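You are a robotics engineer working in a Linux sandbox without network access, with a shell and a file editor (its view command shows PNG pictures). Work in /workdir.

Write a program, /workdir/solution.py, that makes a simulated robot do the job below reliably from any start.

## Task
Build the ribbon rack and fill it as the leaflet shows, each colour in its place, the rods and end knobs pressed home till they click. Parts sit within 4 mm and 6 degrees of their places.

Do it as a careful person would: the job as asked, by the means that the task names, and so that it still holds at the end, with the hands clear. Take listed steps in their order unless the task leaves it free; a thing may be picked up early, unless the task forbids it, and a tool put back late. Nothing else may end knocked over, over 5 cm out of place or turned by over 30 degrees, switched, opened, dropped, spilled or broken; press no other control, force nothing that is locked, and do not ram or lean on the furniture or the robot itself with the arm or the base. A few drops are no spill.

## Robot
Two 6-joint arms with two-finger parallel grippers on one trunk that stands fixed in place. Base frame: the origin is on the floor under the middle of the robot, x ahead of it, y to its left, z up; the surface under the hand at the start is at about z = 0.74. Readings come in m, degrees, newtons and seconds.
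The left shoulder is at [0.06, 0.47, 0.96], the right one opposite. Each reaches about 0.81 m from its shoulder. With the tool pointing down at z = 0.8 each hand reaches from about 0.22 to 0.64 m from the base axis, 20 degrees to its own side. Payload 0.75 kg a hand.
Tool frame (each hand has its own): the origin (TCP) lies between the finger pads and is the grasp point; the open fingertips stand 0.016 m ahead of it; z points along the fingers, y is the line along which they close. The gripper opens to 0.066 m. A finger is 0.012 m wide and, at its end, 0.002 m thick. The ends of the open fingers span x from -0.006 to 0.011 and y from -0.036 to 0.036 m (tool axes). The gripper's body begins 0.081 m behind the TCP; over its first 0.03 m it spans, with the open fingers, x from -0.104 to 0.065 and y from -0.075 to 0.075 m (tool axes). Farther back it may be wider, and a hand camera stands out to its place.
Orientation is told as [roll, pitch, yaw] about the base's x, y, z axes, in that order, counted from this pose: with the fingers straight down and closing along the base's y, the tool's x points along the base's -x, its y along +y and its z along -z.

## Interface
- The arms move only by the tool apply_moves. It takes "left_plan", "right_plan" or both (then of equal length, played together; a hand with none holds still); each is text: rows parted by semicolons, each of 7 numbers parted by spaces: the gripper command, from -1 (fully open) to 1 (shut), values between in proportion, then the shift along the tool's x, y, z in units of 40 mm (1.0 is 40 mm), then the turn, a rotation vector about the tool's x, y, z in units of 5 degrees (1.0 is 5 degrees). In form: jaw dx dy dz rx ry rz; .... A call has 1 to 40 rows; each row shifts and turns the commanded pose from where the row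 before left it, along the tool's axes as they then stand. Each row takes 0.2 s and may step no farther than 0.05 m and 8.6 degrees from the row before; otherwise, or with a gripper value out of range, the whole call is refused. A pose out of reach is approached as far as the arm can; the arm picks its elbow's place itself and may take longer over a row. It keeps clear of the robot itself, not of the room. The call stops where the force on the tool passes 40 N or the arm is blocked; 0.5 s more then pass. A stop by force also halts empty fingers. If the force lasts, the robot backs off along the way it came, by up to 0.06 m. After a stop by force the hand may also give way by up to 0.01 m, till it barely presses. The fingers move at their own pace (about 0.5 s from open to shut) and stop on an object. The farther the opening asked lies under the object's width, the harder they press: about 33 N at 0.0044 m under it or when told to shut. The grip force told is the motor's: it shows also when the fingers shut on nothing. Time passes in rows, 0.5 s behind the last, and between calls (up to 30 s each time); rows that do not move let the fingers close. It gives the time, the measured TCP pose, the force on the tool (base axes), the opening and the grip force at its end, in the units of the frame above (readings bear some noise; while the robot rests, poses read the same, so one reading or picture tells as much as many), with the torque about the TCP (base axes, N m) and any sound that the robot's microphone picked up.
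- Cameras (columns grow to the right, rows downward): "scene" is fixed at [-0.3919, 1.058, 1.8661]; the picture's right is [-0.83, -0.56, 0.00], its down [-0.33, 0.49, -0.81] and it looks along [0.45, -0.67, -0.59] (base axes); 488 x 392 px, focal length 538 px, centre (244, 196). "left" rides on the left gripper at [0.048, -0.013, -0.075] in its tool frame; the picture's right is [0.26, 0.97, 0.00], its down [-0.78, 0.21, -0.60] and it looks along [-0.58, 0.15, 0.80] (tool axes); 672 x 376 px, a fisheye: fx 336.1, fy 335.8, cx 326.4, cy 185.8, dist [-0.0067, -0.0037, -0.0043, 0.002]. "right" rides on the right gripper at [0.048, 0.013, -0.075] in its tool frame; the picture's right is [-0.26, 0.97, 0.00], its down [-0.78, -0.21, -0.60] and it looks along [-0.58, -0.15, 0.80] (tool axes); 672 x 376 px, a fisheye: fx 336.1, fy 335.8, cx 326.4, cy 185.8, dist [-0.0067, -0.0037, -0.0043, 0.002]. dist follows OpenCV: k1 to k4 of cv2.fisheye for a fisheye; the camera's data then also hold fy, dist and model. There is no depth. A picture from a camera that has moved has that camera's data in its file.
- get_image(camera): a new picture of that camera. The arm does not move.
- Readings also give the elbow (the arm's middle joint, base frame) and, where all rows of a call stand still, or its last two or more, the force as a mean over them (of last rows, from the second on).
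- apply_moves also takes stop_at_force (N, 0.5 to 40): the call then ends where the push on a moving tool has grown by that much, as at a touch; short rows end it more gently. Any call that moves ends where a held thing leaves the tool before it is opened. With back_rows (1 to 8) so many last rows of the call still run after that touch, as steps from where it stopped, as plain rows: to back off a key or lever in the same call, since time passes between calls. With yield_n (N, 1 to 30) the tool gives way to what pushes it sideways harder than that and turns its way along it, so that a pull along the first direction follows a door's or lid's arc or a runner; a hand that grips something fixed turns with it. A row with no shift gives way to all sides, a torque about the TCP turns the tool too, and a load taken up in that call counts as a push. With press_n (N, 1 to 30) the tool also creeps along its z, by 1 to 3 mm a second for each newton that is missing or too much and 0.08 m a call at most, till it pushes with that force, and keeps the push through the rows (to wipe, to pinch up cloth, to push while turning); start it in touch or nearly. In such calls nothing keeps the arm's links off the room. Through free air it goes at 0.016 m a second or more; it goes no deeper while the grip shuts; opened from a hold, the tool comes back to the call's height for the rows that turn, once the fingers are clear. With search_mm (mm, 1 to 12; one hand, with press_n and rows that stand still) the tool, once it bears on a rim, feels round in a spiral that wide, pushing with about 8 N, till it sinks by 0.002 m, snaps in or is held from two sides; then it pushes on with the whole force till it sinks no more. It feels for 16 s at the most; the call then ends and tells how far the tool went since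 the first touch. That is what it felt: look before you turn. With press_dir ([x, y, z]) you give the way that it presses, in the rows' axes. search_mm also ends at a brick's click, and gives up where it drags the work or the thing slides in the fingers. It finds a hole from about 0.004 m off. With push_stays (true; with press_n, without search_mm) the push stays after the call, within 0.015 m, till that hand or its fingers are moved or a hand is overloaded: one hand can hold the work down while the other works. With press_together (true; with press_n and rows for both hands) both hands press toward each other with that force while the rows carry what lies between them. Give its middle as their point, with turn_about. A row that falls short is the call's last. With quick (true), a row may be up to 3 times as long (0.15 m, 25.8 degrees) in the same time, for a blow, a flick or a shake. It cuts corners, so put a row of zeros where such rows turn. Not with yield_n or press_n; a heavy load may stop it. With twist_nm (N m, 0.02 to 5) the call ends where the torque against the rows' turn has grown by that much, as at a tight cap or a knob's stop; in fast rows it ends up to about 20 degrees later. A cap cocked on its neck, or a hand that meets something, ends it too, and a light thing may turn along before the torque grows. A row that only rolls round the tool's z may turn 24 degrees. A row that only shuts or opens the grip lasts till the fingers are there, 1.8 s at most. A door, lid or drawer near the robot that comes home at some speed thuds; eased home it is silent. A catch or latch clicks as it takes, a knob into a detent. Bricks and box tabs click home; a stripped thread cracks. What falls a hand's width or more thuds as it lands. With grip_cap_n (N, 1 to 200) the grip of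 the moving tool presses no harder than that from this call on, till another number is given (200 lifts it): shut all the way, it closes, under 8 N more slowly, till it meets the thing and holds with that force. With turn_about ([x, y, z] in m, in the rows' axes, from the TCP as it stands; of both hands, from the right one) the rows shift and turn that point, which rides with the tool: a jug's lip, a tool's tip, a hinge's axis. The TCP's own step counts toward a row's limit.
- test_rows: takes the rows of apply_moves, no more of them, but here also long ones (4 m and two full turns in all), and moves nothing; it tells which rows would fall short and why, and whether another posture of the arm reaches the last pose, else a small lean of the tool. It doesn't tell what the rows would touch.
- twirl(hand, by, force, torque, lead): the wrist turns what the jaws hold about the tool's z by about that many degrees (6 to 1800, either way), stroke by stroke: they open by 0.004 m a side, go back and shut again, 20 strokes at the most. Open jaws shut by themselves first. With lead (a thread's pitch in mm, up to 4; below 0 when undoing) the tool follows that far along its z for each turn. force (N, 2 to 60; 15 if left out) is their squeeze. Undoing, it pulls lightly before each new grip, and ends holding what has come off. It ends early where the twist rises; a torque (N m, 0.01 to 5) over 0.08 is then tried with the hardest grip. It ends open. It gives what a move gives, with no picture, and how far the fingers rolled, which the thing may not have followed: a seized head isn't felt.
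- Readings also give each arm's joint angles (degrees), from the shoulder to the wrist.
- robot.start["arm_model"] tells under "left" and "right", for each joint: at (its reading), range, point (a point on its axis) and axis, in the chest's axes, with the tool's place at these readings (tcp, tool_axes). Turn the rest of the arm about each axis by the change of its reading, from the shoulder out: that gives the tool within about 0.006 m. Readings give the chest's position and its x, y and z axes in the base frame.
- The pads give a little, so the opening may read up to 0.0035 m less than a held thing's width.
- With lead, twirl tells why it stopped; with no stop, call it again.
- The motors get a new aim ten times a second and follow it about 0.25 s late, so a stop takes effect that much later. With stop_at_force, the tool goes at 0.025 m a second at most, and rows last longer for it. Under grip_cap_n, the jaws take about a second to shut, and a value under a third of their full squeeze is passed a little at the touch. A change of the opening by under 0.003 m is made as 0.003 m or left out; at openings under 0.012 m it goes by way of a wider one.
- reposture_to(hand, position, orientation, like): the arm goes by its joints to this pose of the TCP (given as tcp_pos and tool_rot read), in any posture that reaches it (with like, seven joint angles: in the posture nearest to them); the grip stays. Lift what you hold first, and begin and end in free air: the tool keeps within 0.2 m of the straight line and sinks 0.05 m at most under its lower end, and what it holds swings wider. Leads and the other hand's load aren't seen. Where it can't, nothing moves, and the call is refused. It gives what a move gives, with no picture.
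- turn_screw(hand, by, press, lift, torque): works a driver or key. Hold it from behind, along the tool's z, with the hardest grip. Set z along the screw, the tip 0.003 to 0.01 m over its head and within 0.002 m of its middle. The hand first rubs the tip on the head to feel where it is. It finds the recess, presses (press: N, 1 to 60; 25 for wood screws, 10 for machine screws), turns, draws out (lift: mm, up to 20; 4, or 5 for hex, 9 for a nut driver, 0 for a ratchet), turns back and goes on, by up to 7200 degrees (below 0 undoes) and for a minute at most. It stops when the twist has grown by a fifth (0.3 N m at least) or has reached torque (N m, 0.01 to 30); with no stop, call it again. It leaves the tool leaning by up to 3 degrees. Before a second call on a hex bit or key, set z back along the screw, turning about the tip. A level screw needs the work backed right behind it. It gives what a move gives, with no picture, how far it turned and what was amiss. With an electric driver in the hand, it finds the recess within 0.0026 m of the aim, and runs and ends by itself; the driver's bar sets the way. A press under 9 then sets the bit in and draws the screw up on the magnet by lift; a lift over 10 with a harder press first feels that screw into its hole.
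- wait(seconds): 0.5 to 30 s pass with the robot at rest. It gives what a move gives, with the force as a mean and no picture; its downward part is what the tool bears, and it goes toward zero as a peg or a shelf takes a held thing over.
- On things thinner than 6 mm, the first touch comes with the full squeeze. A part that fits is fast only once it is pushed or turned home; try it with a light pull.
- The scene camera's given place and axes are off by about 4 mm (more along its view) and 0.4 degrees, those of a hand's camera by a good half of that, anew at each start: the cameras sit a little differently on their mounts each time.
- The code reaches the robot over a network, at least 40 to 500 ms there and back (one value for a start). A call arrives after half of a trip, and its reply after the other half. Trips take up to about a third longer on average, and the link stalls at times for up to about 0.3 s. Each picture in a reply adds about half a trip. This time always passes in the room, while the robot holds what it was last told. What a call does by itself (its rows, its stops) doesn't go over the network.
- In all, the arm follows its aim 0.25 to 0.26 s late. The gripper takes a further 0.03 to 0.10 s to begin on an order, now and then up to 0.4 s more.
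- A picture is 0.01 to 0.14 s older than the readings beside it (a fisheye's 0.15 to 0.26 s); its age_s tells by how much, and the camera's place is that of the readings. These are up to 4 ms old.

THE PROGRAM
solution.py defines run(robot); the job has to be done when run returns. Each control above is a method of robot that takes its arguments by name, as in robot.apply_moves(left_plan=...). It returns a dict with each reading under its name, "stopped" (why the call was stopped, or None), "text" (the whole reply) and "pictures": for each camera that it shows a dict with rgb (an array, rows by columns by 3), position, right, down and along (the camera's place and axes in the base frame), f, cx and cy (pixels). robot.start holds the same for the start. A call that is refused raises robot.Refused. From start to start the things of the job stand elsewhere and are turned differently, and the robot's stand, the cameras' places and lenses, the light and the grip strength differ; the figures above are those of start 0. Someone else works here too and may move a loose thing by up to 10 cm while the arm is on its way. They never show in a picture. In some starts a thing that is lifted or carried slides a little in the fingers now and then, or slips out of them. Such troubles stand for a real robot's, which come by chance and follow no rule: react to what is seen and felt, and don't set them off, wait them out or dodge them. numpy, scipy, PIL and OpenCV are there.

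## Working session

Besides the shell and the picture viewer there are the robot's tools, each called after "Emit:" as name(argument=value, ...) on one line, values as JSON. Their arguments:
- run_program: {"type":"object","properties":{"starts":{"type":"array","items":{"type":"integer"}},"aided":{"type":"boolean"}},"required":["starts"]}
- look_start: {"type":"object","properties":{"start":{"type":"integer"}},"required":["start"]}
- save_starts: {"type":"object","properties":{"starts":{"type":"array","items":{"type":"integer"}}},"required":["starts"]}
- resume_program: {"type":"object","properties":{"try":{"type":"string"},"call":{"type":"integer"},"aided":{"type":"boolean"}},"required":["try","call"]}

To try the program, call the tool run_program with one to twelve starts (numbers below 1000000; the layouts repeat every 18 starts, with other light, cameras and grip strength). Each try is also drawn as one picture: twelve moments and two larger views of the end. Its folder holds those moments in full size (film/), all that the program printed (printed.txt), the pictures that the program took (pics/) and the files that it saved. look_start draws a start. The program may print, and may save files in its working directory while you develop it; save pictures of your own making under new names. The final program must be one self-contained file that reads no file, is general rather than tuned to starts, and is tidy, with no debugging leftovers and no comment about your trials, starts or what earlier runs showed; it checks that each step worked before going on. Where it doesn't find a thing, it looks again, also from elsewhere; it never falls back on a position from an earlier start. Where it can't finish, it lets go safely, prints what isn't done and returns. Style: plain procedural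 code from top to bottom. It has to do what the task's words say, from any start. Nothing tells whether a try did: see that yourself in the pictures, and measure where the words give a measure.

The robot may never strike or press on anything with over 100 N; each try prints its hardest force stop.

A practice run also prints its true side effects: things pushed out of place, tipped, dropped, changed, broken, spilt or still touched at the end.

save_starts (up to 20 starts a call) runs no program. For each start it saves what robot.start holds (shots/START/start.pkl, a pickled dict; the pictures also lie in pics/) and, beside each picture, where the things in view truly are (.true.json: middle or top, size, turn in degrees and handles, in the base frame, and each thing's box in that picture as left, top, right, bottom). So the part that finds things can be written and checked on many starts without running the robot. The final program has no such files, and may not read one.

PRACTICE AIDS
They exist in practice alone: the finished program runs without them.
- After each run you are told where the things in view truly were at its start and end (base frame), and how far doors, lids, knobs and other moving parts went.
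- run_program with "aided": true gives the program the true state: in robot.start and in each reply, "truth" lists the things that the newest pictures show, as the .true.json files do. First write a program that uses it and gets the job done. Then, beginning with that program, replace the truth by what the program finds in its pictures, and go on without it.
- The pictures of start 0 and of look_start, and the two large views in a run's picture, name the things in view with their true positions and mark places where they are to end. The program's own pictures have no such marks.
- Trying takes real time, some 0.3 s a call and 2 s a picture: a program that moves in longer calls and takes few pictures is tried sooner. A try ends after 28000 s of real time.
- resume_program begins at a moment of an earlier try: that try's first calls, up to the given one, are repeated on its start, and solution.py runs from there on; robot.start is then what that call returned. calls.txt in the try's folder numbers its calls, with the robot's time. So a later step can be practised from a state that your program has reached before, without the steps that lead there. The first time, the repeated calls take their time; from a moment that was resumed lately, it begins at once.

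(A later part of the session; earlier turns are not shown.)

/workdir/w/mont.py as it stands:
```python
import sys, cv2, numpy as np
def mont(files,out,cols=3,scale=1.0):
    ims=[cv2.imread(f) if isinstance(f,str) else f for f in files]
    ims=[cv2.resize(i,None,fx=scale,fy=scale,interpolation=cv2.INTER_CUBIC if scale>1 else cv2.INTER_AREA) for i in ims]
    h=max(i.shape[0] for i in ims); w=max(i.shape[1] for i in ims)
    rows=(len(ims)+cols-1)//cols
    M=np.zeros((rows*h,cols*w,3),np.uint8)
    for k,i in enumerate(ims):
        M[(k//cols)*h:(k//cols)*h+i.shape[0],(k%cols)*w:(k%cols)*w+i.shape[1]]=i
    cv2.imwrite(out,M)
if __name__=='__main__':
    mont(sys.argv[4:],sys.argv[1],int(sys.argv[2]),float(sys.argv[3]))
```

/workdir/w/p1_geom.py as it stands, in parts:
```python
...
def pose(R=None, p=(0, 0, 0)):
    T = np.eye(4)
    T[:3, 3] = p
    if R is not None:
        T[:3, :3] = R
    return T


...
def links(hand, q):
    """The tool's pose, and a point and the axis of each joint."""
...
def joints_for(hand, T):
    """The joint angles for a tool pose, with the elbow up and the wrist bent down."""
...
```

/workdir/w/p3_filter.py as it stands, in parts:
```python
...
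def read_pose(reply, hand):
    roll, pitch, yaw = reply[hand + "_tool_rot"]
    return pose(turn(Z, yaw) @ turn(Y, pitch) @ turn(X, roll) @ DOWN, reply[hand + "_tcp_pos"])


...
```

```bash
cd /workdir/w; cat > lay.py <<'EOF'
import json,glob,numpy as np
def layout(s):
    T={}
    sp={}
    for f in glob.glob(f'/workdir/shots/{s}/pics/*.true.json'):
        t=json.load(open(f)); t=t if isinstance(t,list) else t['things']
        for o in t:
            if 'spool' in o['name']: sp[tuple(o['centre'])]=o
            else: T[o['name']]=o
    return T,list(sp.values())
if __name__=='__main__':
  import cv2
  ims=[]
  for s in range(18):
    T,sp=layout(s); b=T['rack base']; u=T['rack upright']; g=T.get('guide bar')
    c=np.array([o['centre'] for o in sp]); yaw=b['yaw']+90; a=np.radians(yaw); R=np.array([[np.cos(a),-np.sin(a)],[np.sin(a),np.cos(a)]])
    slot=b['centre'][:2]+R@[.0143,.075]
    print(s,'base',b['centre'][:2],'yaw',(yaw+180)%360-180,'slotL/R %.2f %.2f'%(np.hypot(*(slot-[.06,.47])),np.hypot(*(slot-[.06,-.47]))),'up',u['centre'][:2],u['yaw'],'tray',c.mean(0)[:2].round(3),len(sp),sp[0]['yaw'],'bar',g and (g['centre'],g['yaw'],g['tilt']))
    im=np.full((330,520,3),255,np.uint8); P=lambda p:(np.stack([(0.55-p[...,1])*430,(0.75-p[...,0])*430],-1)).astype(np.int32)
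    def rect(c,yaw,xs,ys,col):
        a=np.radians(yaw); R=np.array([[np.cos(a),-np.sin(a)],[np.sin(a),np.cos(a)]])
        cv2.polylines(im,[P(np.array([[xs[0],ys[0]],[xs[1],ys[0]],[xs[1],ys[1]],[xs[0],ys[1]]])@R.T+c[:2])],True,col,1)
    rect(b['centre'],yaw,(-.12,.12),(-.11,.11),(0,120,200)); rect(b['centre'],yaw,(-.046,.074),(.066,.084),(0,0,0))
    rect(u['centre'],u['yaw'],(-.15,.15),(-.2215,.0285),(0,150,0)); rect(u['centre'],u['yaw'],(-.1,.1),(-.009,.009),(0,0,0))
    rect(c.mean(0),(sp[0]['yaw']+45)%90-45,(-.15,.15),(-.12,.12),(100,0,100))
    if g: rect(g['centre'],g['yaw'],(-.064,.064),(-.007,.007),(0,0,255))
    for y in(.47,-.47): cv2.circle(im,tuple(P(np.array([.06,y]))),int(.59*430),(200,200,200),1)
    cv2.putText(im,str(s),(5,20),0,0.7,(0,0,0),2); ims.append(im[:270])
  from mont import mont
  mont(ims,'/workdir/w/a.png',4,0.9)
EOF
python3 lay.py
```

```text
0 base [0.453, -0.111] yaw -13.0 slotL/R 0.66 0.60 up [0.458, 0.303] -3.0 tray [ 0.444 -0.392] 12 -3.0 bar ([0.335, 0.163, 0.766], -132.0, 0)
1 base [0.507, -0.037] yaw -10.0 slotL/R 0.64 0.69 up [0.481, 0.385] -4.0 tray [ 0.478 -0.32 ] 12 -7.0 bar ([0.362, 0.272, 0.768], -94.0, 0)
2 base [0.438, -0.009] yaw -170.0 slotL/R 0.67 0.54 up [0.466, 0.37] 0.0 tray [ 0.445 -0.337] 12 8.0 bar ([0.314, 0.312, 0.753], 86.0, 108)
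3 base [0.427, -0.083] yaw 66.0 slotL/R 0.59 0.53 up [0.451, 0.335] -1.0 tray [ 0.44  -0.403] 12 4.0 bar ([0.331, 0.253, 0.766], -55.0, 0)
4 base [0.475, -0.083] yaw -1.0 slotL/R 0.64 0.63 up [0.516, 0.37] 0.0 tray [ 0.484 -0.351] 12 -8.0 bar ([0.355, 0.213, 0.763], -75.0, 4)
5 base [0.389, -0.001] yaw -79.0 slotL/R 0.62 0.62 up [0.416, 0.42] 0.0 tray [ 0.419 -0.314] 12 3.0 bar ([0.261, 0.222, 0.763], 72.0, 3)
6 base [0.434, -0.023] yaw -13.0 slotL/R 0.59 0.66 up [0.448, 0.394] 3.0 tray [ 0.458 -0.312] 12 -2.0 bar ([0.316, 0.391, 0.763], -79.0, 3)
7 base [0.439, -0.089] yaw -2.0 slotL/R 0.63 0.60 up [0.447, 0.315] -3.0 tray [ 0.437 -0.414] 12 -1.0 bar ([0.329, 0.202, 0.768], -93.0, 0)
8 base [0.461, -0.036] yaw 17.0 slotL/R 0.58 0.64 up [0.457, 0.393] -12.0 tray [ 0.452 -0.352] 12 5.0 bar ([0.303, 0.325, 0.763], 54.0, 109)
9 base [0.471, -0.061] yaw 2.0 slotL/R 0.62 0.64 up [0.467, 0.356] -2.0 tray [ 0.457 -0.34 ] 12 5.0 bar ([0.332, 0.169, 0.76], 118.0, 0)
10 base [0.477, -0.037] yaw 24.0 slotL/R 0.59 0.65 up [0.51, 0.387] 0.0 tray [ 0.483 -0.364] 12 -3.0 bar ([0.382, 0.332, 0.766], -95.0, 0)
11 base [0.464, -0.067] yaw -8.0 slotL/R 0.63 0.64 up [0.456, 0.379] 1.0 tray [ 0.474 -0.335] 12 0.0 bar ([0.329, 0.199, 0.763], -39.0, 4)
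12 base [0.463, -0.024] yaw -172.0 slotL/R 0.70 0.54 up [0.417, 0.391] 1.0 tray [ 0.424 -0.318] 12 -1.0 bar ([0.308, 0.268, 0.768], -89.0, 0)
13 base [0.49, 0.012] yaw 24.0 slotL/R 0.56 0.69 up [0.52, 0.423] -3.0 tray [ 0.488 -0.301] 12 -2.0 bar ([0.403, 0.308, 0.768], -93.0, 0)
14 base [0.49, 0.028] yaw 6.0 slotL/R 0.57 0.72 up [0.453, 0.46] 4.0 tray [ 0.428 -0.258] 12 -2.0 bar ([0.341, 0.269, 0.764], 58.0, 5)
15 base [0.428, -0.127] yaw 1.0 slotL/R 0.65 0.57 up [0.434, 0.275] 11.0 tray [ 0.449 -0.43 ] 12 -8.0 bar ([0.33, 0.059, 0.76], 141.0, 0)
16 base [0.402, -0.153] yaw -174.0 slotL/R 0.78 0.41 up [0.405, 0.249] 3.0 tray [ 0.402 -0.456] 12 4.0 bar ([0.3, 0.123, 0.768], -87.0, 0)
17 base [0.392, -0.192] yaw -86.0 slotL/R 0.79 0.49 up [0.402, 0.241] -3.0 tray [ 0.4   -0.504] 12 -4.0 bar ([0.283, 0.128, 0.768], -93.0, 0)
```

View /workdir/w/a.png

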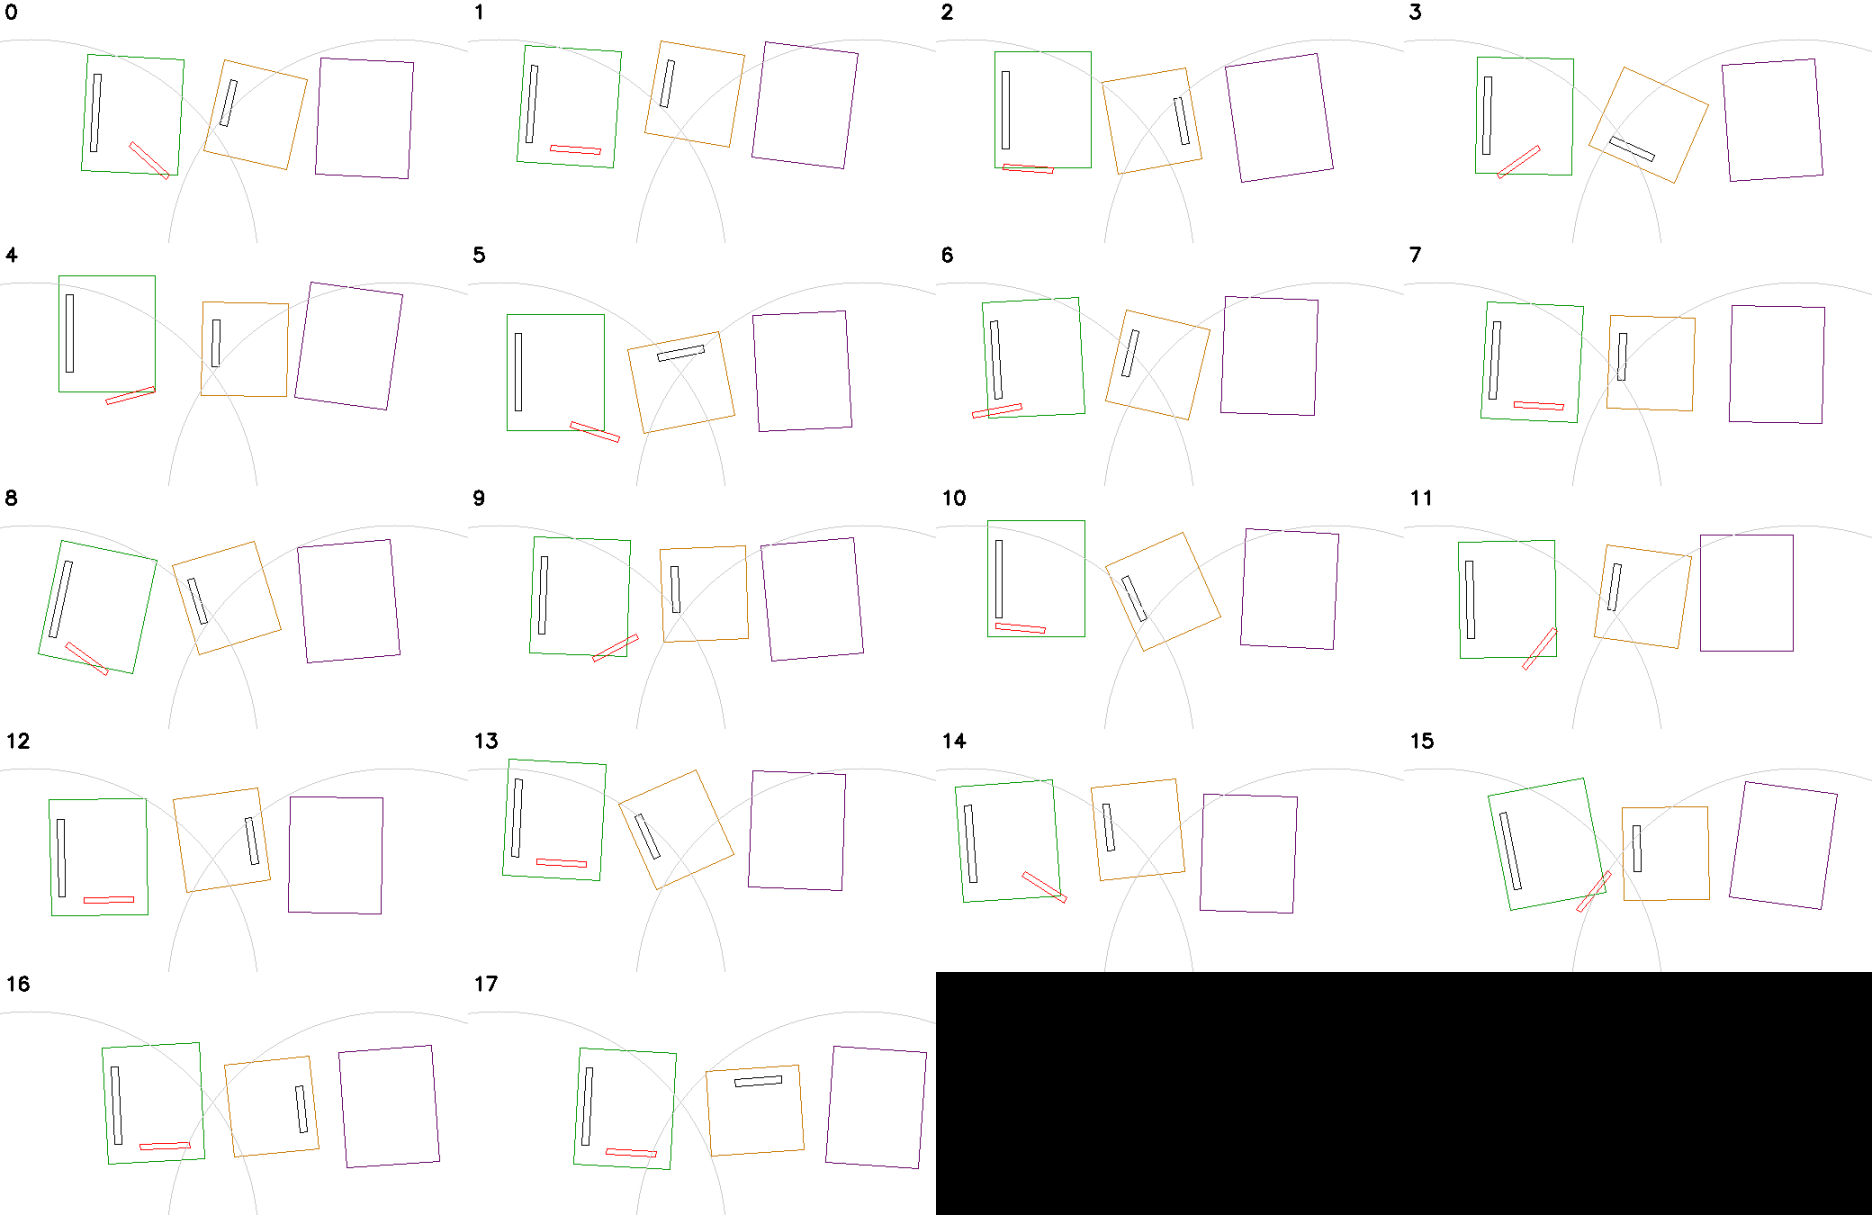

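```bash
cd /workdir/w; cat > t6.py <<'EOF'
exec(open('/workdir/w/off.py').read())
L=pickle.load(open('/workdir/runs/004_start7/log.pkl','rb'))
D=[]
for name,kw,r,cmd in L:
    if not name.startswith('apply_moves:fr'): continue
    h='right'
    qm=joints_for(h,read_pose(r,h)); qc=joints_for(h,pose(cmd[h][1],cmd[h][0]))
    T,P,A=links(h,qm); D.append(np.r_[qc-qm,r[h+'_wrist_force'],r[h+'_wrist_torque']])
D=np.array(D); print(len(D),qm,T[:3,3]); D-=D.mean(0)
C,res,*_=np.linalg.lstsq(D[:,:6],D[:,6:],rcond=None); print(C.T); print((D[:,6:]-D[:,:6]@C).std(0),D[:,6:].std(0))
J=np.column_stack([np.cross(A,T[:3,3]-P),A]).T
print(np.linalg.inv(J.T)); print(np.linalg.pinv(J[:3].T))
EOF
python3 t6.py; cd ..; python3 - <<'EOF'
import pickle
L=pickle.load(open('/workdir/runs/004_start7/log.pkl','rb'))
print(L[5][2]['text'][:1500] if L[5][0].startswith('apply') else L[4][2]['text'][:1500])
EOF
```

```text
54 [ 47.63  33.86  73.93 -13.05  63.57  52.53] [ 0.45 -0.1   0.89]
[[-2.82 -2.13  6.33 -4.    1.67  0.84]
 [-5.59 -2.39  6.61 -7.    1.98  0.09]
 [-2.54  1.29  2.76 -2.19 -0.11  0.9 ]
 [ 0.26  0.01 -0.05  0.1   0.23 -0.11]
 [-0.1  -0.01  0.11 -0.23 -0.1   0.05]
 [ 0.07  0.   -0.03  0.01  0.08 -0.01]]
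[1.06 1.33 0.49 0.03 0.04 0.02] [4.26 4.74 1.39 0.11 0.11 0.04]
[[-1.47  2.36 -4.15  0.43  1.43 -1.98]
 [ 1.34  2.59 -4.55  0.01  2.2   0.89]
 [ 0.   -1.12 -1.52  0.3   2.58 -0.67]
 [-0.26 -0.5   0.87  0.66 -1.18 -0.21]
 [-0.28  0.4  -0.88  0.99  1.01 -0.83]
 [-0.06 -0.14  0.25  0.15 -0.33 -1.07]]
[[-1.27  1.09 -1.63 -0.53 -1.68  0.  ]
 [ 1.12  0.98 -1.54  0.26 -1.66  0.  ]
 [ 0.04 -1.88 -0.05 -0.03  0.74 -0.  ]]
clock: 5.9
left_tcp_pos: [0.4181, 0.1804, 0.9832]
left_tool_rot: [-0.7, 9.9, -0.1]
left_wrist_force: [-6.7, 5.3, -2.5]
left_mean force: [-6.25, 4.25, -2.18]
left_wrist_torque: [-0.05, -0.09, 0.02]
left_finger_gap: 0.0659
left_grip_force: 0.1
left_joint angles: [36.2, 26.5, 0.0, 67.8, 6.4, 93.4, 36.1]
left_elbow: [0.2108, 0.36, 1.202]
right_tcp_pos: [0.302, -0.4487, 1.0486]
right_tool_rot: [0.0, 0.0, -0.2]
right_wrist_force: [3.3, 1.1, 1.1]
right_mean force: [3.58, 0.71, 0.99]
right_wrist_torque: [0.01, -0.12, 0.01]
right_finger_gap: 0.0659
right_grip_force: 0.1
right_joint angles: [5.1, -21.9, 0.0, 114.2, 0.0, 87.7, 5.2]
right_elbow: [0.0032, -0.475, 1.261]
left joints allow a turn about the tool's z of: [210.0, -140.0]
chest position: [0.0001, -0.0, 0.9602]
chest axes: [[1.0, 0.0, 0.0], [0.0, 1.0, 0.0], [0.0, 0.0, 1.0]]
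```

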